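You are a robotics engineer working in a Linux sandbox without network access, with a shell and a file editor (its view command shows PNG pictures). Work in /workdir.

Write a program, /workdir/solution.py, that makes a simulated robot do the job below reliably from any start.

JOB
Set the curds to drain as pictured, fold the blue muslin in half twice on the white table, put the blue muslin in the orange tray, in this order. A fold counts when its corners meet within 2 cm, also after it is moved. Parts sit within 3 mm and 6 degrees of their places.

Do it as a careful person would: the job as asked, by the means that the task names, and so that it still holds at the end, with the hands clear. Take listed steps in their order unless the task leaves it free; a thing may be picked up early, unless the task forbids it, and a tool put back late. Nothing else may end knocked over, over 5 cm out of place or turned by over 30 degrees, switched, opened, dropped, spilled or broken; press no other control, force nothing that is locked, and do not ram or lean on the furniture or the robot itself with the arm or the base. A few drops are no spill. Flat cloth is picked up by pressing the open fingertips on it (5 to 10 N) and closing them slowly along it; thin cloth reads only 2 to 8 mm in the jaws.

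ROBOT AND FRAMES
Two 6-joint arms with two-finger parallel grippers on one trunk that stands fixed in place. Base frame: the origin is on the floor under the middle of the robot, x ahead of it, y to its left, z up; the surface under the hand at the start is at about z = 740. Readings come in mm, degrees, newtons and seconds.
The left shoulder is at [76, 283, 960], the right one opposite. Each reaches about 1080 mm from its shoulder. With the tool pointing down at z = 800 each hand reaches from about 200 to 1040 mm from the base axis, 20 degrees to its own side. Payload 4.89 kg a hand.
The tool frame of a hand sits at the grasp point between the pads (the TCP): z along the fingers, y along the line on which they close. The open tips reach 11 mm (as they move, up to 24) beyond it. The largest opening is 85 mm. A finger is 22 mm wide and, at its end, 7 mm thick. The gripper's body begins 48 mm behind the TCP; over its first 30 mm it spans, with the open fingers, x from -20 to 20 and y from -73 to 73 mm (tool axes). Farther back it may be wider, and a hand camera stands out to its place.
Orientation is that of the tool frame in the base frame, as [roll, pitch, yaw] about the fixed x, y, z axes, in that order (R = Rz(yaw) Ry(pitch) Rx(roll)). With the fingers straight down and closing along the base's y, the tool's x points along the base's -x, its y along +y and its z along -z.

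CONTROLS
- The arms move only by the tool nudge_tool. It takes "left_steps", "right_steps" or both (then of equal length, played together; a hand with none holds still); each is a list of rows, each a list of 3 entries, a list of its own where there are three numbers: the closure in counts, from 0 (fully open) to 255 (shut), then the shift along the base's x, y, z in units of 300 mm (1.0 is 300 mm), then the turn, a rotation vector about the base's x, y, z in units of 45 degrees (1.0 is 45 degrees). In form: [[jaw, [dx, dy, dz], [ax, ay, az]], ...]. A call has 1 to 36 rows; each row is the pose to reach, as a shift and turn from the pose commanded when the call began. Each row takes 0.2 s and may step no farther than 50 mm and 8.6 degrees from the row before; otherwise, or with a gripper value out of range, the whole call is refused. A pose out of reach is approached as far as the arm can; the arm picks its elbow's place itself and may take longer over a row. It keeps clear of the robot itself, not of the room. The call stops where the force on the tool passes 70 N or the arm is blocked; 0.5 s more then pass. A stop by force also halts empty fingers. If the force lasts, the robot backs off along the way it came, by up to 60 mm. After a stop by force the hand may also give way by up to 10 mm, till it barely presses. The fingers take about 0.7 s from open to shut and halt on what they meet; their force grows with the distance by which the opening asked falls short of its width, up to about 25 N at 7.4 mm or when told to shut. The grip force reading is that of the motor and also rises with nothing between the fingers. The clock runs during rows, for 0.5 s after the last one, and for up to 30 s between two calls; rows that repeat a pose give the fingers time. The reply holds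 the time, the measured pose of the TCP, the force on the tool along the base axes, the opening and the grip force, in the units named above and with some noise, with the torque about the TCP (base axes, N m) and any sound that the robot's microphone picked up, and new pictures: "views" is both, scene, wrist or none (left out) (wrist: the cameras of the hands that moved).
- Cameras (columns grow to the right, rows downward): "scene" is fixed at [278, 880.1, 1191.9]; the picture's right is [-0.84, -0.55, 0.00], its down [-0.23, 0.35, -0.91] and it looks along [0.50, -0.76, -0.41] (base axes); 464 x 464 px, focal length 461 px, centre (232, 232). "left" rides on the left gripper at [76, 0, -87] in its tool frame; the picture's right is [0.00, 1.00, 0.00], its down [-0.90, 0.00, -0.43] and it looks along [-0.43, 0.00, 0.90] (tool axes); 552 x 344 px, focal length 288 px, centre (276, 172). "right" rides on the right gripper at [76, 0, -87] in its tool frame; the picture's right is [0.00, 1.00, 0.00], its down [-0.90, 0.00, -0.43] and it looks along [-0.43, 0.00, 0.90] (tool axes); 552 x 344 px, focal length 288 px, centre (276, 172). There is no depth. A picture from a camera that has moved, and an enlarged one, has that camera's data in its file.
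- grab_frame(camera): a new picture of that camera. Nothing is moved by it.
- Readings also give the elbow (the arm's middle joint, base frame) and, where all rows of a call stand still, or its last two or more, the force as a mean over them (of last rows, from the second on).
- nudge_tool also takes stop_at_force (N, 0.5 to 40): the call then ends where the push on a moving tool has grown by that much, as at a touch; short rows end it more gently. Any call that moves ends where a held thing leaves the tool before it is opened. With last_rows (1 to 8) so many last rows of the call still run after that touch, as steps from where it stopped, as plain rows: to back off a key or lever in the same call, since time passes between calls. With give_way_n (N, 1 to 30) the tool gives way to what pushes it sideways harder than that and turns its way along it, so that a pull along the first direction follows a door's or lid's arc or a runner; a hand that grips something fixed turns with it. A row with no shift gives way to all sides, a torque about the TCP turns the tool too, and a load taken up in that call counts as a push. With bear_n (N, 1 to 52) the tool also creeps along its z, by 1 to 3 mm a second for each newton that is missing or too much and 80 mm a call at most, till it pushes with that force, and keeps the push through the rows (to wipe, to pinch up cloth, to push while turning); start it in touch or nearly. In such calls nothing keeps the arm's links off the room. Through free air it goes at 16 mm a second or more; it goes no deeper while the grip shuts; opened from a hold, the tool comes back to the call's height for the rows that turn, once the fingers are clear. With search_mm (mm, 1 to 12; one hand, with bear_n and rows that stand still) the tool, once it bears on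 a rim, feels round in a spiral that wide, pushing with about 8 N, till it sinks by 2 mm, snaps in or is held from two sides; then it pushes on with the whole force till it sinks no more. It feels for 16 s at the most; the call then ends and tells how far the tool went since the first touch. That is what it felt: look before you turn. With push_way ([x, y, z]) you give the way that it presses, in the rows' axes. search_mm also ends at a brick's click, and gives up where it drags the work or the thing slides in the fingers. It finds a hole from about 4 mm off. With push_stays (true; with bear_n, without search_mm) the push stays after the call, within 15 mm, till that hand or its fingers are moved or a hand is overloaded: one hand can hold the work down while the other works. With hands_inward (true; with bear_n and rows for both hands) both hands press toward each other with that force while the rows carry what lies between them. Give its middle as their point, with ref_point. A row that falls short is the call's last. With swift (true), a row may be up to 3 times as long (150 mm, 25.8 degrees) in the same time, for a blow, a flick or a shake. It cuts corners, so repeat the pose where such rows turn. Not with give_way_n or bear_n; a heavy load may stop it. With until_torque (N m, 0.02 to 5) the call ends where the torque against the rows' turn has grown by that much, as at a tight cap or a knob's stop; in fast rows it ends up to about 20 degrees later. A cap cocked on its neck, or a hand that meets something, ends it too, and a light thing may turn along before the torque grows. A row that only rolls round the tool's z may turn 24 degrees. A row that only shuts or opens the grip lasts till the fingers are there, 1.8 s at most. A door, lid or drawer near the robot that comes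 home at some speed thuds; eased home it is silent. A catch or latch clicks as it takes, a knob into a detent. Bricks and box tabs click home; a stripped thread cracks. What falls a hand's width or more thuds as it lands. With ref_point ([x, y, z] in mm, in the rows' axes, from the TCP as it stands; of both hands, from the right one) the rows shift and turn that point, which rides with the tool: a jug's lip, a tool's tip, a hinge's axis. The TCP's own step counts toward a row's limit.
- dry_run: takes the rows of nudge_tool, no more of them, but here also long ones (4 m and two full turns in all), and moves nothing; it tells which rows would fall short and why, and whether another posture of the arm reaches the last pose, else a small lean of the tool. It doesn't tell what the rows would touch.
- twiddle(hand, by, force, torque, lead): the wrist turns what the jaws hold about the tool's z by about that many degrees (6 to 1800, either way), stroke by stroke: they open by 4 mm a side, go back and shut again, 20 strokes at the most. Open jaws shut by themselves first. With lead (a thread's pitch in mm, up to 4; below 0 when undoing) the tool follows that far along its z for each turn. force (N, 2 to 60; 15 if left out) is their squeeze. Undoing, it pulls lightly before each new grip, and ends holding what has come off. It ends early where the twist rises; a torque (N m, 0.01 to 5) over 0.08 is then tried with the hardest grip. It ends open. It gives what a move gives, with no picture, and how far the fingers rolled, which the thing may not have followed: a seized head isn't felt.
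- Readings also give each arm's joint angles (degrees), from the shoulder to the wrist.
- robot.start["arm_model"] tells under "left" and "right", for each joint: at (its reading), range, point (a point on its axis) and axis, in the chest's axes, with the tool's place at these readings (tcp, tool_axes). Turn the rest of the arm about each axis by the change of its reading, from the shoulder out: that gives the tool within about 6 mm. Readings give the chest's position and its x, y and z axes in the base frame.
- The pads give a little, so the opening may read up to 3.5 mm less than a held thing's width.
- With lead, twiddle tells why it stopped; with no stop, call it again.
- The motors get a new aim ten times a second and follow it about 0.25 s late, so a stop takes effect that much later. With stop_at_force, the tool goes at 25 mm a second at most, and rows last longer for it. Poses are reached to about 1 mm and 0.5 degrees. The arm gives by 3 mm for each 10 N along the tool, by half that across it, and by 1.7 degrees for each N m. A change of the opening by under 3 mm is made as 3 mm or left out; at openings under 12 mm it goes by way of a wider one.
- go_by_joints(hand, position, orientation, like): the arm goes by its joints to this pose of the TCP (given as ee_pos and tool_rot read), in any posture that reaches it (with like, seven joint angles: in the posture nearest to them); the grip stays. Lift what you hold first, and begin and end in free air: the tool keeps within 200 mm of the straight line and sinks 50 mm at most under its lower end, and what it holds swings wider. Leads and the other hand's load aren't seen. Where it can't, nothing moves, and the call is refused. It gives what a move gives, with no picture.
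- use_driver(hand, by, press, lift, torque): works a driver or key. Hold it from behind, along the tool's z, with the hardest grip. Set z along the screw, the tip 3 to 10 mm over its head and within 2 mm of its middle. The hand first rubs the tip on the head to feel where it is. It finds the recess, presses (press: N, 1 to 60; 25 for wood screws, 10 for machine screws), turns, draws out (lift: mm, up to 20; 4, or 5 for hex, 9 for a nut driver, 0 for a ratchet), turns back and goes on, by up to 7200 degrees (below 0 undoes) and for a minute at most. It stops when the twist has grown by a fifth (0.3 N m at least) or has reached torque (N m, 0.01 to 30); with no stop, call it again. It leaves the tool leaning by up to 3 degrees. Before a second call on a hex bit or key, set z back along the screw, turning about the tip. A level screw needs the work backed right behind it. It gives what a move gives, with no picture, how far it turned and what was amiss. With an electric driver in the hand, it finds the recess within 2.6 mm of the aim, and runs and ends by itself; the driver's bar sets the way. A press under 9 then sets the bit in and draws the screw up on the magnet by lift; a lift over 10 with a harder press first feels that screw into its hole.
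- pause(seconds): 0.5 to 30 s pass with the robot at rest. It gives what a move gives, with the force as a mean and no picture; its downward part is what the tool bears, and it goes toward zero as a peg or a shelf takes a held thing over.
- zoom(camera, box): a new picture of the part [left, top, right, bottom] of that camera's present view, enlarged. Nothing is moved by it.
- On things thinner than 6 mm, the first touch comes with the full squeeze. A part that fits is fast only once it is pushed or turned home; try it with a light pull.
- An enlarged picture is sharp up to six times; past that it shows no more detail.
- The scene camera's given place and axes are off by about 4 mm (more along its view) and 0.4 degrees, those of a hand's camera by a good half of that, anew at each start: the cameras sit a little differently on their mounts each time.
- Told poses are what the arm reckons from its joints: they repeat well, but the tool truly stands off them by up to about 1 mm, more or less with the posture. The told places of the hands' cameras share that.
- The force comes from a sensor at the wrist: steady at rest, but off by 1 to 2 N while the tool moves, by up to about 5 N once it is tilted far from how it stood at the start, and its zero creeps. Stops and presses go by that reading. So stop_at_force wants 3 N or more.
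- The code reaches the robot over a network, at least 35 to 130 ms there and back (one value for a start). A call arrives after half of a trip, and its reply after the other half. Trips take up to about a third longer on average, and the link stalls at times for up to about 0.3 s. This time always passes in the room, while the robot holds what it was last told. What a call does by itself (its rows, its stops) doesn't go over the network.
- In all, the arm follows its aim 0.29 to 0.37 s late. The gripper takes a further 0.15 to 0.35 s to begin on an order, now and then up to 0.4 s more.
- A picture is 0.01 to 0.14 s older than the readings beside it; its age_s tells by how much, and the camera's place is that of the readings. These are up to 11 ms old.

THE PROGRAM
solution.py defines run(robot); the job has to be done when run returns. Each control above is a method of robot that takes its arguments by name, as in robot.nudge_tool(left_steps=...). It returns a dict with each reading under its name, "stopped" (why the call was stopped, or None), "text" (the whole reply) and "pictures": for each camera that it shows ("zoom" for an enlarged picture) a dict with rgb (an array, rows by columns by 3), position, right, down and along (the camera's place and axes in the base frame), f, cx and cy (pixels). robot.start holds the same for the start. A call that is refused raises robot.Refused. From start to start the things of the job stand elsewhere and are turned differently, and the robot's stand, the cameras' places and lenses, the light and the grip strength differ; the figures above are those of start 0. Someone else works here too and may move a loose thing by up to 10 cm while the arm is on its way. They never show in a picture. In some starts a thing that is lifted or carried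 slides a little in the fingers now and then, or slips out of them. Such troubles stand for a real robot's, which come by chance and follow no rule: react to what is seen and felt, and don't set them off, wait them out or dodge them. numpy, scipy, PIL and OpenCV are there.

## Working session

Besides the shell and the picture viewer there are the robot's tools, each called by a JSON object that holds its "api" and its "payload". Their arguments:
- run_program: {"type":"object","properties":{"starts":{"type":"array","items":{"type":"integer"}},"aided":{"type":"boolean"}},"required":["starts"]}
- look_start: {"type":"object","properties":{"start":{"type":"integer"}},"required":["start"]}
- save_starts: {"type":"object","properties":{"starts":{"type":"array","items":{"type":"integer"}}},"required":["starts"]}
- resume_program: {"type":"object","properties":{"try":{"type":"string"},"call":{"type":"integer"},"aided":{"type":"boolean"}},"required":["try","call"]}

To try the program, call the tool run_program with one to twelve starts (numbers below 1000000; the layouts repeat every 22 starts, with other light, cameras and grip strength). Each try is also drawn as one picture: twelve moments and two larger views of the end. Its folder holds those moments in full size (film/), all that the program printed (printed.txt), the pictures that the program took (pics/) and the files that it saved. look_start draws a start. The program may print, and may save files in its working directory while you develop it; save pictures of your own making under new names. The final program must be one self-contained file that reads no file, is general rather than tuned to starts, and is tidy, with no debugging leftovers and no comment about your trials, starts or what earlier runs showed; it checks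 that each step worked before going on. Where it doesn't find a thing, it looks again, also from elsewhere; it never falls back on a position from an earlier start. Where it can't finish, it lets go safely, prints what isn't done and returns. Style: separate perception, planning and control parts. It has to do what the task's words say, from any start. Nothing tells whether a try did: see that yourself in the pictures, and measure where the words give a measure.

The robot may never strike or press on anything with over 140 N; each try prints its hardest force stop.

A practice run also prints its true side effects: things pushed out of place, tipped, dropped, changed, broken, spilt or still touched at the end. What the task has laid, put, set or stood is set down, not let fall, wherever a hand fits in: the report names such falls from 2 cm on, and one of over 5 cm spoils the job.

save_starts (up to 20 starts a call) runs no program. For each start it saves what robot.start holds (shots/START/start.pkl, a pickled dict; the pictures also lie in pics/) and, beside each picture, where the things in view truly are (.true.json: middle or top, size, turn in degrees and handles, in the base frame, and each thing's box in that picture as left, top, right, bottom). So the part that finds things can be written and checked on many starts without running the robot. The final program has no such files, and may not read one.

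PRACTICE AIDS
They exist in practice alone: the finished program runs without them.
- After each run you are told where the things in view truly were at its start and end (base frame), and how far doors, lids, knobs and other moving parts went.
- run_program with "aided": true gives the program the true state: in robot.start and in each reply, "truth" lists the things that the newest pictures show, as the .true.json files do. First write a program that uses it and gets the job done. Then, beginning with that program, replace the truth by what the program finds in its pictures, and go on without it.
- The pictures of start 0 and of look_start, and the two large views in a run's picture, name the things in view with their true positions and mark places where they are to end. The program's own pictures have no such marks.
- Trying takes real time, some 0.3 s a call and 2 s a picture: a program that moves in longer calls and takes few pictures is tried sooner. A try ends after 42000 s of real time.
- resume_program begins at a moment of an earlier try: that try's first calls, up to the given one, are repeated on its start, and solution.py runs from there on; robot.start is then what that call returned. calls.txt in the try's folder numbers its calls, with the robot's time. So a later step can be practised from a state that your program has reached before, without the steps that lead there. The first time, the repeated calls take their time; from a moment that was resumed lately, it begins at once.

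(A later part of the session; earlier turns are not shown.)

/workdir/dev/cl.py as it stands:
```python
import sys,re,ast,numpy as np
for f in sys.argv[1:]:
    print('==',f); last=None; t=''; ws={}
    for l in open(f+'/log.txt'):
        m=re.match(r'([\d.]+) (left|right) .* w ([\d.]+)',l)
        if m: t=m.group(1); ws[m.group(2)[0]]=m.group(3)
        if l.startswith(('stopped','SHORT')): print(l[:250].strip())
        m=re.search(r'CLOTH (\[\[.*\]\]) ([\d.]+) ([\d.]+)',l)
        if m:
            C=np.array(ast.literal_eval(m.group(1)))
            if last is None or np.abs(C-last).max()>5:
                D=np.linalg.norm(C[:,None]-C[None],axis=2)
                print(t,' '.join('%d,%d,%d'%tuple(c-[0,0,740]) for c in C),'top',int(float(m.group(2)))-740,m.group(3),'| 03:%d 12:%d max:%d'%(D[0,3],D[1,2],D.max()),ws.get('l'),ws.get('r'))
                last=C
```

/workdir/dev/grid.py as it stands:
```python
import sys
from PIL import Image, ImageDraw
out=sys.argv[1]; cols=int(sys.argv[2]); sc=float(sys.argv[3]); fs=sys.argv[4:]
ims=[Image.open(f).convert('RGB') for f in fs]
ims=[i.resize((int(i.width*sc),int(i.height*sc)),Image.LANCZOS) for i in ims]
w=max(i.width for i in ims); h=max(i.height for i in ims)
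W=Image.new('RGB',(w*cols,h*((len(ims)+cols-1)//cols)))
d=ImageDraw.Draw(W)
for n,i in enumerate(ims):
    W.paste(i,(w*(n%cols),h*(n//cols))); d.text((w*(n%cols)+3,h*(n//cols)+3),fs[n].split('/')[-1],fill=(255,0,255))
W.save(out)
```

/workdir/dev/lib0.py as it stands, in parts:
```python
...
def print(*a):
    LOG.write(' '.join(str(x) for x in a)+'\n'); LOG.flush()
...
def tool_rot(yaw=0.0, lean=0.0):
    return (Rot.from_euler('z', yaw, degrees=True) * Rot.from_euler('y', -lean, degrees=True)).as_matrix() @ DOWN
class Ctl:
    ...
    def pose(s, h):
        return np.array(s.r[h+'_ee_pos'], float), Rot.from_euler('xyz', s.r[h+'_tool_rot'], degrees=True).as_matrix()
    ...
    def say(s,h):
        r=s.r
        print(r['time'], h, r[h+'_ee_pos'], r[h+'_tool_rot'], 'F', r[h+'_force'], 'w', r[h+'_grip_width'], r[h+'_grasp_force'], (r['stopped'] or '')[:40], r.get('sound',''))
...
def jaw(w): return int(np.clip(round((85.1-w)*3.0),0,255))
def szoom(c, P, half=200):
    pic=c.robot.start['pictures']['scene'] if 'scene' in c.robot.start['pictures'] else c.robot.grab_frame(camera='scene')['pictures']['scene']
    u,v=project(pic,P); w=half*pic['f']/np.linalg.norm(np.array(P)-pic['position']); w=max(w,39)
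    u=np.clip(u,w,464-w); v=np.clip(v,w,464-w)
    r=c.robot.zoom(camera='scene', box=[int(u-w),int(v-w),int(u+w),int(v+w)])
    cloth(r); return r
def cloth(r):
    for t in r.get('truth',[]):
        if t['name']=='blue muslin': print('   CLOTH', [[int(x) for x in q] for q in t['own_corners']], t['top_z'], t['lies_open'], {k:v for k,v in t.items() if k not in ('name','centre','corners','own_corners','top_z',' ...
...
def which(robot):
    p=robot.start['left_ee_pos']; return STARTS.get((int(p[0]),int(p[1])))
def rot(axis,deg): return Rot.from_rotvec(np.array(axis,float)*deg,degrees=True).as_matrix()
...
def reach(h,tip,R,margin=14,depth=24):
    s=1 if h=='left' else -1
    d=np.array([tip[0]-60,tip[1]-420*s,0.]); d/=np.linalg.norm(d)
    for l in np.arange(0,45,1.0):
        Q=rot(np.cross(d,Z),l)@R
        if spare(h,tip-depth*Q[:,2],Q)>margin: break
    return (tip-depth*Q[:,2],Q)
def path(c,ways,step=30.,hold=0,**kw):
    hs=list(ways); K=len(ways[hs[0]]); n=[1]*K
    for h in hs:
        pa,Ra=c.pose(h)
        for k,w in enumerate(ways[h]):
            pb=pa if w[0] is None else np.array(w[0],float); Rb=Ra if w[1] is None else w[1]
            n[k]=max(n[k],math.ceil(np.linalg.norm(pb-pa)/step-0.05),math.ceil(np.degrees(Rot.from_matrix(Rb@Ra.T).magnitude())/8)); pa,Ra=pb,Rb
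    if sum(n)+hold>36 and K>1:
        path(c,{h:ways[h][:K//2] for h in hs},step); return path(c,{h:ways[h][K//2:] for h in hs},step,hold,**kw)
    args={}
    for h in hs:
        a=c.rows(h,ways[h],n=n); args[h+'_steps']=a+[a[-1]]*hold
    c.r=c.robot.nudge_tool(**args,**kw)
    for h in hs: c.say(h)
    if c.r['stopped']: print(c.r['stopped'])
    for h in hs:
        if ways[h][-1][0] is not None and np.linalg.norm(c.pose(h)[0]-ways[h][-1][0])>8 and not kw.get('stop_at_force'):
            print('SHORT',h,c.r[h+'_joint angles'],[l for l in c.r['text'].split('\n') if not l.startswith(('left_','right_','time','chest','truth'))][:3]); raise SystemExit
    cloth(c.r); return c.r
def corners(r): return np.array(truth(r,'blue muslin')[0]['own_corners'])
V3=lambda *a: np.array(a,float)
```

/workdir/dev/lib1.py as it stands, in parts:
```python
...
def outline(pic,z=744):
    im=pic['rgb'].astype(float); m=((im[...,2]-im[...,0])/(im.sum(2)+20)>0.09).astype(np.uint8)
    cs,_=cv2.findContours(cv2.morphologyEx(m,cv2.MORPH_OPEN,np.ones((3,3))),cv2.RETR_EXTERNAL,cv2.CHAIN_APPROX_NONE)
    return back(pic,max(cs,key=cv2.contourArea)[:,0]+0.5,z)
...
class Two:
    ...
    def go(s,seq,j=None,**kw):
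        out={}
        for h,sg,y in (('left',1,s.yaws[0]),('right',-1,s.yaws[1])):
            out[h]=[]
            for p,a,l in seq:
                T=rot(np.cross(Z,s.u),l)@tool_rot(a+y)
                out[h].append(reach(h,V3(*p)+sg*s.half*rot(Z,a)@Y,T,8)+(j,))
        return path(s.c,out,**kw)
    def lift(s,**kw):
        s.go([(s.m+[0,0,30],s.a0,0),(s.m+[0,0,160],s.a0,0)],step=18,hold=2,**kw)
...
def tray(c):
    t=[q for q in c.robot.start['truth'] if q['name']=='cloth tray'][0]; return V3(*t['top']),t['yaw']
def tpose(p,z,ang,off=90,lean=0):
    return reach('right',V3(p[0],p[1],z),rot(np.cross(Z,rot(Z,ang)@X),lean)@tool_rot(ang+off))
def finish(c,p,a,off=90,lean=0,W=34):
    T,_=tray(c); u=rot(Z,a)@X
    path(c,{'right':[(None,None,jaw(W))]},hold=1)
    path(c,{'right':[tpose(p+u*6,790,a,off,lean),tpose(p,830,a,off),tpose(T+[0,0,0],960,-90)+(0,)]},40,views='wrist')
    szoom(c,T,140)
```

{"api": "run_program", "payload": {"starts": [0,1,2,3,4,10], "aided": true}}

```text
start 0: the program ran to its end; ended at 51 s after 25 calls; force stops 0; side effects: none; picture: runs/015_start0/film.png
truly, at the start (base frame, mm): green curd mould middle [851.0, 190.0, 770.0], turned -96.0 degrees; stemmed follower middle [787.0, 323.0, 770.0], turned -85.0 degrees; ring weight middle [772.0, 421.0, 750.0], turned -90.0 degrees; yellow curd mould middle [937.0, 199.0, 770.0], turned -91.0 degrees; stemmed follower middle [772.0, 215.0, 770.0], turned -78.0 degrees; ring weight middle [865.0, 404.0, 750.0], turned -60.0 degrees; red curd mould middle [652.0, 107.0, 770.0], turned -90.0 degrees; stemmed follower middle [888.0, 331.0, 770.0], turned -89.0 degrees; ring weight middle [954.0, 401.0, 750.0], turned -82.0 degrees; pressing bar middle [679.0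, 297.0, 746.0], turned -73.0 degrees; blue muslin middle [836.0, -121.0, 740.0], its own corners [[681.0, 38.0, 741.0], [678.0, -265.0, 741.0], [982.0, -273.0, 741.0], [984.0, 29.0, 742.0]], 100% lying open; white table top [950.0, -70.0, 740.0], turned -90.0 degrees; cloth tray top [800.0, -436.0, 744.0], turned -72.0 degrees; orange tray middle [800.0, -436.0, 755.0], turned -72.0 degrees
truly, at the end (base frame, mm): green curd mould middle [851.0, 190.0, 770.0], turned -96.0 degrees; stemmed follower middle [787.0, 323.0, 770.0], turned -85.0 degrees; ring weight middle [772.0, 421.0, 750.0], turned -90.0 degrees; yellow curd mould middle [937.0, 199.0, 770.0], turned -91.0 degrees; stemmed follower middle [772.0, 215.0, 770.0], turned -78.0 degrees; ring weight middle [865.0, 404.0, 750.0], turned -60.0 degrees; red curd mould middle [652.0, 107.0, 770.0], turned -90.0 degrees; stemmed follower middle [888.0, 331.0, 770.0], turned -89.0 degrees; ring weight middle [954.0, 401.0, 750.0], turned -82.0 degrees; pressing bar middle [679.0, 297.0, 746.0], turned -73.0 degrees; blue muslin middle [665.0, -181.0, 745.0], its own corners [[587.0, -257.0, 735.0], [602.0, -250.0, 741.0], [605.0, -255.0, 741.0], [590.0, -251.0, 744.0]], 28% lying open; white table top [950.0, -70.0, 740.0], turned -90.0 degrees; cloth tray top [800.0, -436.0, 744.0], turned -72.0 degrees; orange tray middle [800.0, -436.0, 755.0], turned -72.0 degrees

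start 1: the program ran to its end; ended at 55 s after 25 calls; force stops 0; side effects: none; picture: runs/015_start1/film.png
truly, at the start (base frame, mm): green curd mould middle [849.0, 198.0, 770.0], turned -85.0 degrees; stemmed follower middle [720.0, 286.0, 770.0], turned -89.0 degrees; ring weight middle [759.0, 383.0, 750.0], turned -80.0 degrees; yellow curd mould middle [942.0, 202.0, 770.0], turned -111.0 degrees; stemmed follower middle [790.0, 273.0, 770.0], turned -89.0 degrees; ring weight middle [845.0, 362.0, 750.0], turned -90.0 degrees; red curd mould middle [758.0, 185.0, 770.0], turned -64.0 degrees; stemmed follower middle [916.0, 291.0, 770.0], turned -80.0 degrees; ring weight middle [954.0, 367.0, 750.0], turned -109.0 degrees; pressing bar middle [657.0, 266.0, 746.0], turned -92.0 degrees; blue muslin middle [836.0, -121.0, 740.0], its own corners [[681.0, 38.0, 741.0], [678.0, -265.0, 741.0], [982.0, -273.0, 741.0], [984.0, 29.0, 742.0]], 100% lying open; white table top [950.0, -70.0, 740.0], turned -90.0 degrees; cloth tray top [919.0, -432.0, 744.0], turned -94.0 degrees
truly, at the end (base frame, mm): green curd mould middle [849.0, 198.0, 770.0], turned -85.0 degrees; stemmed follower middle [720.0, 286.0, 770.0], turned -89.0 degrees; ring weight middle [759.0, 383.0, 750.0], turned -80.0 degrees; yellow curd mould middle [942.0, 202.0, 770.0], turned -111.0 degrees; stemmed follower middle [790.0, 273.0, 770.0], turned -89.0 degrees; ring weight middle [845.0, 362.0, 750.0], turned -90.0 degrees; red curd mould middle [758.0, 185.0, 770.0], turned -64.0 degrees; stemmed follower middle [916.0, 291.0, 770.0], turned -80.0 degrees; ring weight middle [954.0, 367.0, 750.0], turned -109.0 degrees; pressing bar middle [657.0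, 266.0, 746.0], turned -92.0 degrees; blue muslin middle [643.0, -179.0, 745.0], its own corners [[588.0, -256.0, 741.0], [603.0, -280.0, 742.0], [604.0, -282.0, 741.0], [595.0, -253.0, 745.0]], 29% lying open; white table top [950.0, -70.0, 740.0], turned -90.0 degrees; cloth tray top [919.0, -432.0, 744.0], turned -94.0 degrees; orange tray middle [919.0, -432.0, 755.0], turned -94.0 degrees

start 2: the program ran to its end; ended at 71 s after 25 calls; force stops 0; side effects: wj muslin is still touched; picture: runs/015_start2/film.png
truly, at the start (base frame, mm): green curd mould middle [851.0, 185.0, 770.0], turned -101.0 degrees; stemmed follower middle [767.0, 240.0, 770.0], turned -111.0 degrees; ring weight middle [766.0, 361.0, 750.0], turned -80.0 degrees; yellow curd mould middle [939.0, 213.0, 770.0], turned -82.0 degrees; stemmed follower middle [842.0, 299.0, 770.0], turned -86.0 degrees; ring weight middle [844.0, 393.0, 750.0], turned -66.0 degrees; red curd mould middle [676.0, 99.0, 770.0], turned -75.0 degrees; stemmed follower middle [952.0, 295.0, 770.0], turned -97.0 degrees; ring weight middle [936.0, 370.0, 750.0], turned -78.0 degrees; pressing bar middle [689.0, 309.0, 746.0], turned -84.0 degrees; blue muslin middle [836.0, -121.0, 740.0], its own corners [[681.0, 38.0, 741.0], [678.0, -265.0, 741.0], [982.0, -273.0, 741.0], [984.0, 29.0, 742.0]], 100% lying open; white table top [950.0, -70.0, 740.0], turned -90.0 degrees; cloth tray top [947.0, -468.0, 744.0], turned -124.0 degrees
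truly, at the end (base frame, mm): green curd mould middle [851.0, 185.0, 770.0], turned -101.0 degrees; stemmed follower middle [767.0, 240.0, 770.0], turned -111.0 degrees; ring weight middle [766.0, 361.0, 750.0], turned -80.0 degrees; yellow curd mould middle [939.0, 213.0, 770.0], turned -82.0 degrees; stemmed follower middle [842.0, 299.0, 770.0], turned -86.0 degrees; ring weight middle [844.0, 393.0, 750.0], turned -66.0 degrees; red curd mould middle [676.0, 99.0, 770.0], turned -75.0 degrees; stemmed follower middle [952.0, 295.0, 770.0], turned -97.0 degrees; ring weight middle [936.0, 370.0, 750.0], turned -78.0 degrees; pressing bar middle [689.0, 309.0, 746.0], turned -84.0 degrees; blue muslin middle [656.0, -217.0, 749.0], its own corners [[599.0, -267.0, 747.0], [580.0, -246.0, 740.0], [583.0, -253.0, 739.0], [597.0, -265.0, 751.0]], 21% lying open; white table top [950.0, -70.0, 740.0], turned -90.0 degrees; cloth tray top [947.0, -468.0, 744.0], turned -124.0 degrees; orange tray middle [947.0, -468.0, 755.0], turned -124.0 degrees

start 3: the program ran to its end; ended at 66 s after 26 calls; force stops 0; side effects: none; picture: runs/015_start3/film.png
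truly, at the start (base frame, mm): green curd mould middle [847.0, 181.0, 770.0], turned -78.0 degrees; stemmed follower middle [749.0, 284.0, 770.0], turned -84.0 degrees; ring weight middle [766.0, 387.0, 750.0], turned -63.0 degrees; yellow curd mould middle [938.0, 202.0, 770.0], turned -104.0 degrees; stemmed follower middle [874.0, 311.0, 770.0], turned -86.0 degrees; ring weight middle [855.0, 408.0, 750.0], turned -119.0 degrees; red curd mould middle [752.0, 192.0, 770.0], turned -90.0 degrees; stemmed follower middle [1021.0, 283.0, 770.0], turned -80.0 degrees; ring weight middle [956.0, 383.0, 750.0], turned -77.0 degrees; pressing bar middle [682.0, 245.0, 746.0], turned -85.0 degrees; blue muslin middle [836.0, -121.0, 740.0], its own corners [[681.0, 38.0, 741.0], [678.0, -265.0, 741.0], [982.0, -273.0, 741.0], [984.0, 29.0, 742.0]], 100% lying open; white table top [950.0, -70.0, 740.0], turned -90.0 degrees; cloth tray top [867.0, -447.0, 744.0], turned -114.0 degrees; old wedge middle [717.0, 764.0, 752.0], turned 10.0 degrees; mustard portion middle [600.0, 765.0, 752.0], turned -90.0 degrees
truly, at the end (base frame, mm): green curd mould middle [847.0, 181.0, 770.0], turned -78.0 degrees; stemmed follower middle [749.0, 284.0, 770.0], turned -84.0 degrees; ring weight middle [766.0, 387.0, 750.0], turned -63.0 degrees; yellow curd mould middle [938.0, 202.0, 770.0], turned -104.0 degrees; stemmed follower middle [874.0, 311.0, 770.0], turned -86.0 degrees; ring weight middle [855.0, 408.0, 750.0], turned -119.0 degrees; red curd mould middle [752.0, 192.0, 770.0], turned -90.0 degrees; stemmed follower middle [1021.0, 283.0, 770.0], turned -80.0 degrees; ring weight middle [956.0, 383.0, 750.0], turned -77.0 degrees; pressing bar middle [682.0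, 245.0, 746.0], turned -85.0 degrees; blue muslin middle [638.0, -175.0, 744.0], its own corners [[581.0, -257.0, 737.0], [597.0, -273.0, 741.0], [602.0, -277.0, 741.0], [588.0, -250.0, 744.0]], 29% lying open; white table top [950.0, -70.0, 740.0], turned -90.0 degrees; cloth tray top [867.0, -447.0, 744.0], turned -114.0 degrees; orange tray middle [867.0, -447.0, 755.0], turned -114.0 degrees

start 4: the program ran to its end; ended at 59 s after 28 calls; force stops 0; side effects: wj muslin is still touched; picture: runs/015_start4/film.png
truly, at the start (base frame, mm): green curd mould middle [850.0, 182.0, 770.0], turned -93.0 degrees; stemmed follower middle [752.0, 331.0, 770.0], turned -62.0 degrees; ring weight middle [841.0, 433.0, 750.0], turned -109.0 degrees; yellow curd mould middle [941.0, 187.0, 770.0], turned -105.0 degrees; stemmed follower middle [855.0, 262.0, 770.0], turned -91.0 degrees; ring weight middle [864.0, 361.0, 750.0], turned -74.0 degrees; red curd mould middle [765.0, 194.0, 770.0], turned -88.0 degrees; stemmed follower middle [945.0, 280.0, 770.0], turned -70.0 degrees; ring weight middle [970.0, 400.0, 750.0], turned -108.0 degrees; pressing bar middle [661.0, 228.0, 746.0], turned -76.0 degrees; blue muslin middle [836.0, -121.0, 740.0], its own corners [[681.0, 38.0, 741.0], [678.0, -265.0, 741.0], [982.0, -273.0, 741.0], [984.0, 30.0, 742.0]], 100% lying open; white table top [950.0, -70.0, 740.0], turned -90.0 degrees; cloth tray top [872.0, -462.0, 744.0], turned -65.0 degrees
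truly, at the end (base frame, mm): green curd mould middle [850.0, 182.0, 770.0], turned -93.0 degrees; stemmed follower middle [752.0, 331.0, 770.0], turned -62.0 degrees; ring weight middle [841.0, 433.0, 750.0], turned -109.0 degrees; yellow curd mould middle [941.0, 187.0, 770.0], turned -105.0 degrees; stemmed follower middle [855.0, 262.0, 770.0], turned -91.0 degrees; ring weight middle [864.0, 361.0, 750.0], turned -74.0 degrees; red curd mould middle [765.0, 194.0, 770.0], turned -88.0 degrees; stemmed follower middle [945.0, 280.0, 770.0], turned -70.0 degrees; ring weight middle [970.0, 400.0, 750.0], turned -108.0 degrees; pressing bar middle [661.0, 228.0, 746.0], turned -76.0 degrees; blue muslin middle [668.0, -191.0, 746.0], its own corners [[585.0, -253.0, 745.0], [598.0, -242.0, 742.0], [599.0, -246.0, 741.0], [592.0, -258.0, 749.0]], 25% lying open; white table top [950.0, -70.0, 740.0], turned -90.0 degrees; cloth tray top [872.0, -462.0, 744.0], turned -65.0 degrees; orange tray middle [872.0, -462.0, 755.0], turned -65.0 degrees

start 10: the program ran to its end; ended at 55 s after 25 calls; force stops 0; side effects: wj muslin is still touched; picture: runs/015_start10/film.png
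truly, at the start (base frame, mm): green curd mould middle [854.0, 186.0, 770.0], turned -90.0 degrees; stemmed follower middle [781.0, 291.0, 770.0], turned -109.0 degrees; ring weight middle [848.0, 442.0, 750.0], turned -80.0 degrees; yellow curd mould middle [950.0, 187.0, 770.0], turned -105.0 degrees; stemmed follower middle [861.0, 289.0, 770.0], turned -99.0 degrees; ring weight middle [783.0, 366.0, 750.0], turned -81.0 degrees; red curd mould middle [755.0, 205.0, 770.0], turned -89.0 degrees; stemmed follower middle [955.0, 281.0, 770.0], turned -83.0 degrees; ring weight middle [957.0, 375.0, 750.0], turned -82.0 degrees; pressing bar middle [634.0, 242.0, 746.0], turned -91.0 degrees; blue muslin middle [836.0, -121.0, 740.0], its own corners [[681.0, 38.0, 741.0], [678.0, -265.0, 741.0], [982.0, -273.0, 741.0], [984.0, 29.0, 742.0]], 100% lying open; white table top [950.0, -70.0, 740.0], turned -90.0 degrees; cloth tray top [800.0, -442.0, 744.0], turned -120.0 degrees
truly, at the end (base frame, mm): green curd mould middle [854.0, 186.0, 770.0], turned -90.0 degrees; stemmed follower middle [781.0, 291.0, 770.0], turned -109.0 degrees; ring weight middle [848.0, 442.0, 750.0], turned -80.0 degrees; yellow curd mould middle [950.0, 187.0, 770.0], turned -105.0 degrees; stemmed follower middle [861.0, 289.0, 770.0], turned -99.0 degrees; ring weight middle [783.0, 366.0, 750.0], turned -81.0 degrees; red curd mould middle [755.0, 205.0, 770.0], turned -89.0 degrees; stemmed follower middle [955.0, 281.0, 770.0], turned -83.0 degrees; ring weight middle [957.0, 375.0, 750.0], turned -82.0 degrees; pressing bar middle [634.0, 242.0, 746.0], turned -91.0 degrees; blue muslin middle [664.0, -184.0, 746.0], its own corners [[584.0, -248.0, 739.0], [602.0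, -249.0, 742.0], [602.0, -254.0, 741.0], [595.0, -259.0, 743.0]], 26% lying open; white table top [950.0, -70.0, 740.0], turned -90.0 degrees; cloth tray top [800.0, -442.0, 744.0], turned -120.0 degrees; orange tray middle [800.0, -442.0, 755.0], turned -120.0 degrees
```

```bash
cd /workdir; python3 dev/cl.py runs/015_start{0,1,2,3,4,10} | awk '/==/||/SHORT/||$1>17' | grep -v -E "top (17|7)[0-9] 0.[01]" | cut -c1-230; grep -h -E "crease|dry" runs/015_start{0,1}/log.txt | cut -c1-170; python3 dev/grid.py /tmp/g.png 5 0.6 $(for s in 0 1 2 3 4 10; do ls runs/015_start$s/pics/*zoom.png | sed -n '1,5p'; done)
```

```text
== runs/015_start0
18.5 586,50,2 588,-253,1 591,-257,1 595,45,0 top 25 0.51 | 03:10 12:5 max:307 2.0 2.0
32.6 589,51,9 588,-252,1 591,-257,1 596,46,6 top 13 0.52 | 03:9 12:5 max:308 34.1 2.0
40.5 589,51,9 601,-246,1 604,-250,1 596,46,6 top 14 0.52 | 03:9 12:5 max:301 7.7 2.0
44.4 593,-106,125 603,-251,1 606,-255,1 601,-106,122 top 125 0.32 | 03:8 12:5 max:194 2.4 2.0
47.9 586,-251,18 603,-250,1 606,-255,1 595,-254,15 top 26 0.27 | 03:9 12:5 max:26 2.4 2.0
50.5 586,-256,10 602,-250,1 605,-255,1 591,-251,10 top 24 0.28 | 03:7 12:5 max:21 36.3 16.1
SHORT right [9.2, 63.8, 0.0, 133.9, 262.2, 98.3, 93.8] ['left hand out of reach, approached as far as the arm can: row 1 (row 1: joint 3 at its end (1 is at the shoulder); short by 4.0 mm and 0.0 degrees)', "left joints allow a tu
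== runs/015_start1
20.3 587,51,1 586,-251,0 586,-256,-1 592,46,0 top 25 0.52 | 03:7 12:5 max:307 2.0 2.0
35.6 589,52,9 586,-251,0 587,-256,-1 592,46,6 top 14 0.53 | 03:7 12:5 max:308 33.9 2.0
48.6 596,-105,127 600,-271,2 601,-275,1 600,-105,124 top 127 0.35 | 03:5 12:4 max:211 0.0 2.0
52.2 586,-252,18 603,-280,2 604,-283,1 590,-254,16 top 48 0.28 | 03:4 12:3 max:39 0.0 2.0
54.2 588,-254,10 602,-279,1 604,-282,1 595,-252,12 top 40 0.29 | 03:7 12:3 max:33 36.0 15.9
SHORT right [9.6, 64.8, 0.0, 135.8, 265.4, 98.6, 94.0] ['left hand out of reach, approached as far as the arm can: row 2 (row 2: joint 3 at its end (1 is at the shoulder); short by 8.0 mm and 0.0 degrees)', "left joints allow a tu
== runs/015_start2
24.4 837,37,19 827,-265,20 828,-271,20 845,30,23 top 169 0.1 | 03:11 12:6 max:308 2.0 2.0
30.8 586,50,1 589,-253,1 593,-259,1 592,43,0 top 24 0.51 | 03:9 12:7 max:309 2.0 2.0
46.3 587,50,9 589,-253,1 593,-259,1 592,43,6 top 13 0.53 | 03:9 12:7 max:309 34.0 2.0
63.4 599,-107,124 593,-249,1 596,-256,1 605,-107,123 top 124 0.29 | 03:6 12:7 max:193 2.4 2.0
67.0 595,-252,18 594,-249,1 597,-256,1 597,-255,17 top 53 0.19 | 03:3 12:7 max:17 2.4 2.0
69.6 590,-261,13 587,-246,-11 588,-253,-10 589,-261,16 top 46 0.21 | 03:3 12:7 max:30 36.4 15.9
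SHORT right [9.0, 64.5, 0.0, 135.4, 264.6, 97.8, 93.7] ['left hand out of reach, approached as far as the arm can: row 2 (row 2: joint 3 at its end (1 is at the shoulder); short by 9.0 mm and 0.0 degrees)', "left joints allow a tu
== runs/015_start3
30.6 588,50,2 589,-252,1 593,-258,1 597,45,1 top 25 0.5 | 03:10 12:7 max:308 2.0 2.0
47.9 590,50,9 589,-252,1 592,-257,1 597,45,5 top 13 0.53 | 03:9 12:5 max:307 34.0 2.0
51.8 595,-106,154 601,-273,1 606,-277,1 602,-105,149 top 154 0.33 | 03:8 12:6 max:229 34.0 2.0
55.5 588,-255,18 601,-273,1 606,-276,1 596,-255,14 top 39 0.28 | 03:8 12:5 max:32 34.0 2.0
57.4 585,-259,12 599,-273,2 603,-276,2 595,-255,14 top 33 0.28 | 03:10 12:5 max:26 34.0 16.0
59.5 581,-257,-3 597,-273,1 602,-277,1 588,-250,4 top 31 0.29 | 03:12 12:6 max:30 34.0 44.8
SHORT right [3.0, 68.7, 0.0, 139.5, 272.5, 86.6, 88.6] ['right hand out of reach, approached as far as the arm can: row 2 (row 2: joint 4 at its end (1 is at the shoulder); short by 9.0 mm and 7.0 degrees)', "right joints allow a 
== runs/015_start4
17.3 838,37,18 824,-265,19 826,-271,19 845,30,22 top 169 0.1 | 03:10 12:6 max:308 2.3 2.3
23.8 586,51,2 588,-252,1 589,-256,0 594,46,0 top 25 0.51 | 03:9 12:4 max:307 2.3 2.3
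39.1 591,51,12 588,-252,1 589,-255,0 596,46,8 top 14 0.52 | 03:8 12:3 max:306 34.1 2.0
46.6 590,51,13 600,-242,1 601,-245,1 596,46,8 top 21 0.51 | 03:9 12:3 max:296 2.0 2.0
50.5 598,-105,126 601,-243,1 602,-247,1 606,-105,122 top 126 0.3 | 03:8 12:4 max:189 2.0 2.0
54.2 588,-248,24 600,-241,3 601,-245,0 595,-252,19 top 36 0.25 | 03:9 12:5 max:27 2.3 2.3
57.6 587,-255,8 598,-242,2 599,-246,1 593,-258,14 top 41 0.25 | 03:9 12:4 max:20 36.0 16.4
SHORT right [8.7, 49.8, 0.0, 139.5, 238.8, 96.8, 95.8] ['left hand out of reach, approached as far as the arm can: row 2 (row 2: joint 3 at its end (1 is at the shoulder); short by 10.0 mm and 0.0 degrees)', "left joints allow a t
== runs/015_start10
21.9 587,52,1 586,-251,0 586,-256,-1 592,46,0 top 24 0.53 | 03:7 12:5 max:308 2.0 2.0
37.5 589,51,8 586,-251,0 586,-256,-1 593,46,6 top 14 0.53 | 03:6 12:5 max:307 34.0 2.0
45.5 589,51,8 600,-246,2 600,-250,1 593,45,6 top 14 0.52 | 03:7 12:4 max:301 8.0 2.0
49.2 593,-105,126 600,-248,2 601,-253,1 598,-105,124 top 126 0.31 | 03:5 12:5 max:193 7.7 2.0
52.6 585,-250,19 602,-249,2 602,-254,1 590,-253,17 top 37 0.26 | 03:6 12:5 max:25 7.1 2.0
53.7 584,-248,9 602,-249,2 602,-253,1 596,-257,19 top 37 0.26 | 03:18 12:4 max:20 36.4 16.0
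SHORT right [9.4, 63.7, 0.0, 134.2, 262.2, 98.5, 93.9] ['left hand out of reach, approached as far as the arm can: row 1 (row 1: joint 3 at its end (1 is at the shoulder); short by 6.0 mm and 0.0 degrees)', "left joints allow a tu
dry 70 right hand would fall short: row 6 (row 6: joint 4 at its end (1 is at the shoulder); short by 10.0 mm and 0.0 degrees; another posture of the arm reaches the last
dry 65 every row is in reach
crease corner 737.5783041753559 40.82863572617694
dry 70 right hand would fall short: row 6 (row 6: joint 4 at its end (1 is at the shoulder); short by 10.0 mm and 0.0 degrees; another posture of the arm reaches the last
dry 65 every row is in reach
crease corner 733.3624242341195 37.28974152034779
```

View /tmp/g.png

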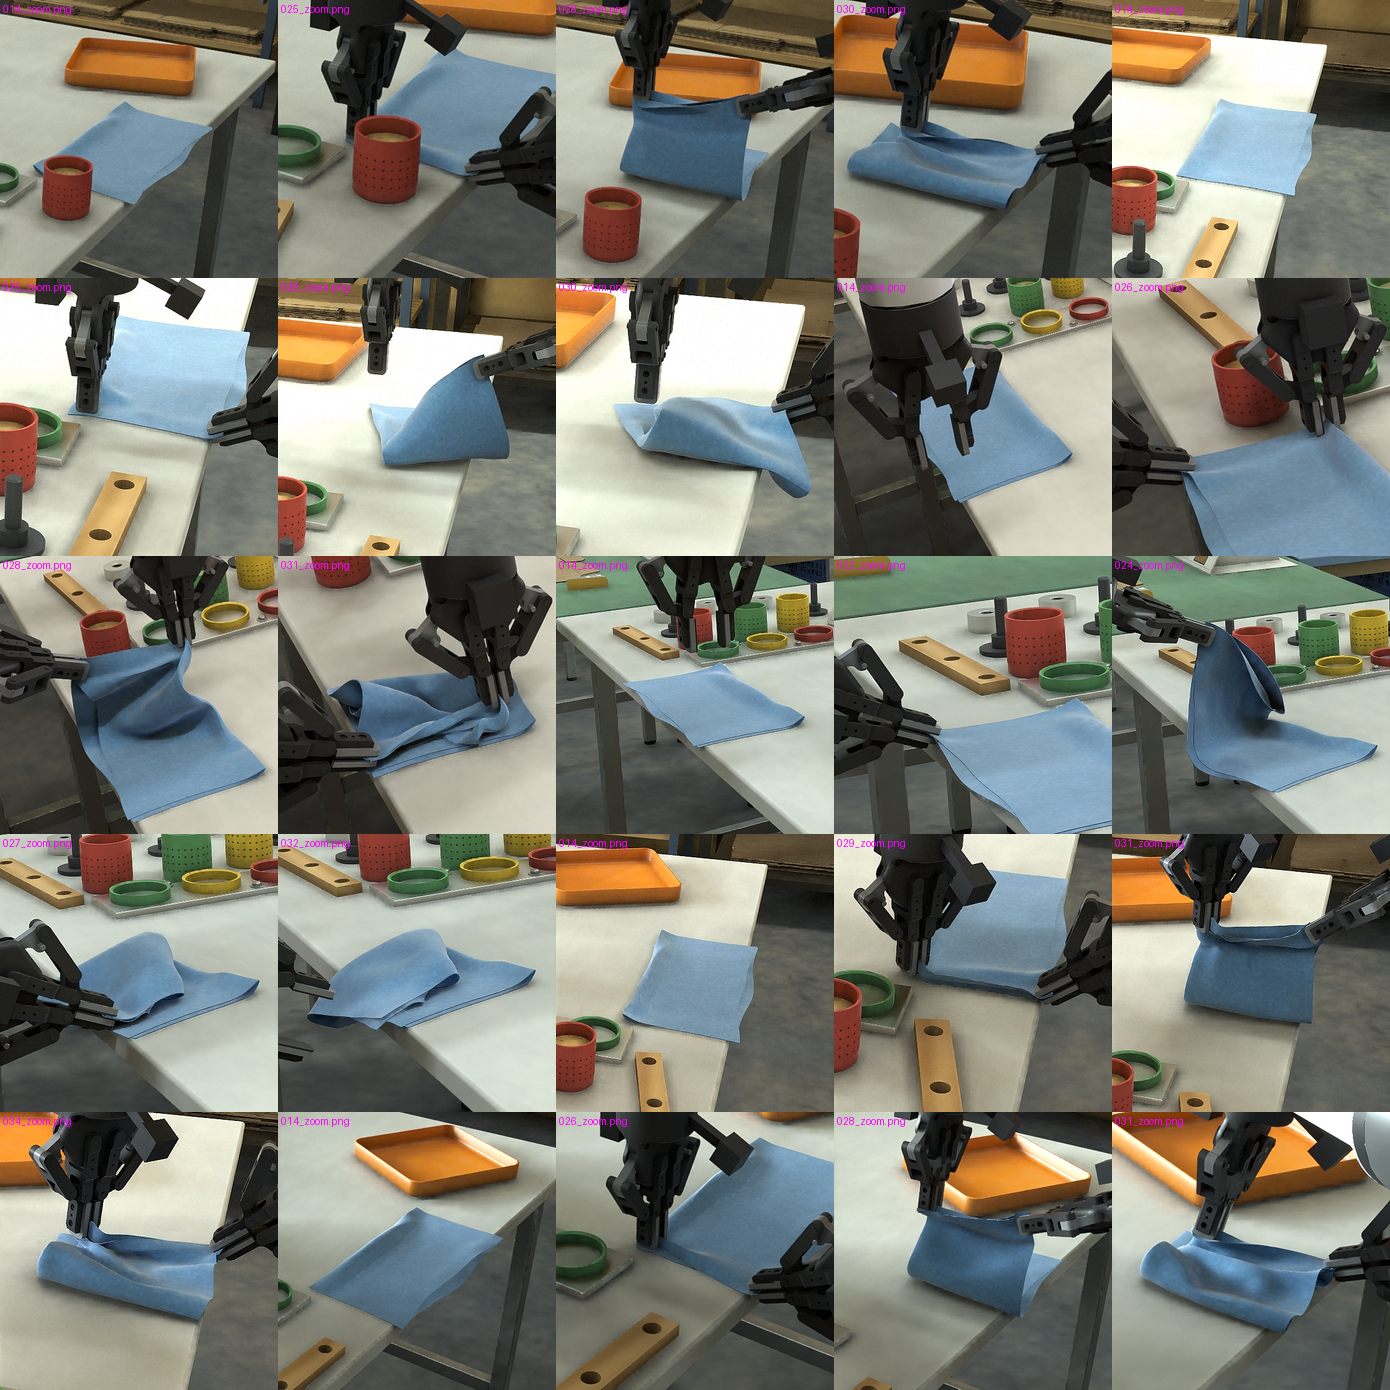

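```bash
cd /workdir && cat > dev/e11.py <<'EOF'
def cp(tip,lean,roll,j=None,az=0):
    Q=rot(Z,az)@rot(Y,-lean)@tool_rot(roll); return (V3(*tip)-24*Q[:,2],Q,j)
def fold1e(c,over=30):
    t=Two(c,V3(831.5,33.5-12,0),V3(828.5,-269+12,0),(90,90)); t.lift()
    t.u=u=X; E=V3(605-over+139,-112,740); S=V3(562,-112,740)
    t.go([(S+[0,0,160],0,0),(S+[0,0,60],0,0),(S+u*40+[0,0,40],0,0),(E-u*40+[0,0,25],0,0),(E+[0,0,12],0,0)],step=25)
    t.go([(E+[0,0,12],0,0)],jaw(30),hold=1)
    t.go([(E+[8,0,12],0,0),(E+[45,0,12],0,0),(E+[50,0,30],0,0),(E+[20,0,140],0,0)],step=30)
    r=path(c,{'left':[((660,60,960),tool_rot(40),0),((640,20,930),tool_rot(0))],'right':[((640,-330,930),tool_rot(90)),cp((545,-250,860),40,90,jaw(40))]},45,views='wrist')
    return outline(r['pictures']['left'],743)
def clampA(c,r,lean):
    C=corners(r); yA=min(C[0,1],C[3,1]); tip=V3(602,yA-12,741)
    path(c,{'right':[cp(tip+[-50,0,40],lean,90),cp(tip+[-48,0,-2],lean,90),cp(tip-[0,0,1],lean,90)]},40,hold=1)
    path(c,{'right':[cp(tip,lean,90,255)]},hold=2); return tip
def pinchB(c,O,W,inset,gap):
    n=O[(O[:,1]>-10)&(O[:,1]<20)]; xc=n[:,0].max(); n=O[(np.abs(O[:,0]-(xc-inset))<10)]; ye=n[:,1].max(); print('crease corner',xc,ye)
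    L=V3(xc-inset,ye+gap-W/2,764)
    path(c,{'left':[(L+[0,0,100],tool_rot(0),jaw(W)),(L+[0,0,14],None),(L+[0,0,4],None)]},45,hold=1)
    path(c,{'left':[(None,None,None)]},hold=4,bear_n=7)
    n=int(W/3.4); rows=[[int(jaw(W)+(255-jaw(W))*k/n),[0,-(W/2-2)*min(1,max(0,(k-1.0)/n))/300,0],[0,0,0]] for k in range(1,n+1)]
    rows+=[[255,[0,-(W/2-2)/300,0],[0,0,0]]]; c.jaw['left']=255
    c.r=c.robot.nudge_tool(left_steps=rows,bear_n=7); c.say('left'); cloth(c.r)
    if c.r['stopped']: path(c,{'left':[(None,None,255)]},hold=2,bear_n=7)
    return c.pose('left')[0]-[0,0,24],ye
def fold2e(c,O,first,W,inset,gap,pitch,sweep,lean=60,apex=.75):
    r=szoom(c,[660,-110,750],200); C=corners(r); A=(C[0]+C[3])/2; B=(C[1]+C[2])/2
    if first=='clamp': tip=clampA(c,r,lean); L,ye=pinchB(c,O,W,inset,gap)
    else:
        L,ye=pinchB(c,O,W,inset,gap); r=szoom(c,[660,A[1],760],130); C=corners(r); A=(C[0]+C[3])/2; tip=clampA(c,r,lean)
    ys=(A[1]+B[1])/2
    end=V3(tip[0]+B[0]-A[0],B[1]+(A[1]-tip[1]),752)
    def arc(P,E,th,k):
        l=(P[1]-E[1])/2; s=(1-math.cos(th)*(1-0.1*math.sin(th)))/2
        return P+(E-P)*s+Z*(k*l*math.sin(th))
    LE=V3(L[0]+B[0]-A[0],2*ys-L[1]+6,754)
    def lp(p,t=180): return reach('left',p,rot(X,pitch*max(0,(t-60)/120))@tool_rot(0),12)
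    ths=[15,35,60,90,115,140,160,172,180]
    path(c,{'right':[cp(arc(tip,end,math.radians(t),apex),lean,np.interp(t,[0,50,110,165,180],[90,25,-25,-85,-90])) for t in ths],'left':[lp(arc(L,LE,math.radians(t),apex),t) for t in ths]},22,hold=1); szoom(c,[660,B[1]+60,760],130)
    path(c,{'left':[(None,None,jaw(30))]},hold=1)
    if sweep: path(c,{'left':[lp(LE+[0,-10,-5]),lp(LE+[0,-sweep,-5]),lp(LE+[0,-sweep,50],0),((640,-180,930),tool_rot(0),0)]},25)
    else: path(c,{'left':[lp(LE+[0,-15,25]),lp(LE+[0,-15,60],0),((640,-180,930),tool_rot(0),0)]},35)
    path(c,{'right':[cp(end,lean,-90,jaw(16))]},hold=1)
    path(c,{'right':[cp(end+[-15,0,-2],lean,-90),cp(end+[-45,0,-4],lean,-90),cp(end+[-50,0,-10],lean,-90,jaw(45))]},25)
    path(c,{'left':[((600,-200,930),tool_rot(0),0)]},45,views='wrist'); r=szoom(c,[660,B[1]+60,750],130)
    path(c,{'left':[((600,200,1000),tool_rot(0))]},45)
    return r,lean
def carry(c,r,lean,az):
    C=corners(r); tip=V3(602-11*math.sin(math.radians(az)),C[:,1].max()+9+18*math.tan(math.radians(az))*0.3,741); d=rot(Z,az)@X
    path(c,{'right':[cp(tip-d*45-[0,0,2],lean,-90,jaw(45),az),cp(tip-[0,0,1],lean,-90,None,az)]},30,hold=1)
    path(c,{'right':[cp(tip,lean,-90,255,az)]},hold=2); szoom(c,tip,110)
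    g=V3(1,1,0)/math.sqrt(2)
    path(c,{'right':[cp(tip+g*s+[0,0,h],l,-90,None,az) for s,h,l in ((0,20,lean*.85),(15,80,lean*.5),(50,160,lean*.2),(90,225,0))]},25); szoom(c,tip+g*90+[0,0,120],170)
    T,yaw=tray(c); a=pick(-110,yaw,45); u=rot(Z,a)@X; off=90-(45-az)*0.6
    path(c,{'right':[tpose(T-u*115,965,a,off)]},25,hold=2)
    path(c,{'right':[tpose(T-u*105,925,a,off),tpose(T-u*35,860,a,off),tpose(T+u*40,795,a,off),tpose(T+u*85,756,a,off)]},22)
    finish(c,T+u*85,a,off)
def pick(a,yaw,base): return min([yaw+base+90*k for k in range(-4,5)],key=lambda b:abs(b-a))
def run(robot):
    c = Ctl(robot); V=which(robot)
    first,W,inset,gap,pitch,sweep,az={0:('clamp',34,16,3,0,40,0),1:('pinch',34,16,3,0,0,20),2:('clamp',34,24,3,0,0,20),3:('clamp',28,14,3,0,35,20),4:('pinch',40,16,4,-15,0,0),10:('clamp',34,12,5,15,40,30)}[V]
    O=fold1e(c)
    r,lean=fold2e(c,O,first,W,inset,gap,pitch,sweep)
    carry(c,r,lean,az)
EOF
cat dev/lib0.py dev/lib1.py dev/e11.py | sed 's/>8 and not kw/>20 and not kw/' > solution.py; python3 -c "import ast;ast.parse(open('solution.py').read())"
```

```text
(no output)
```

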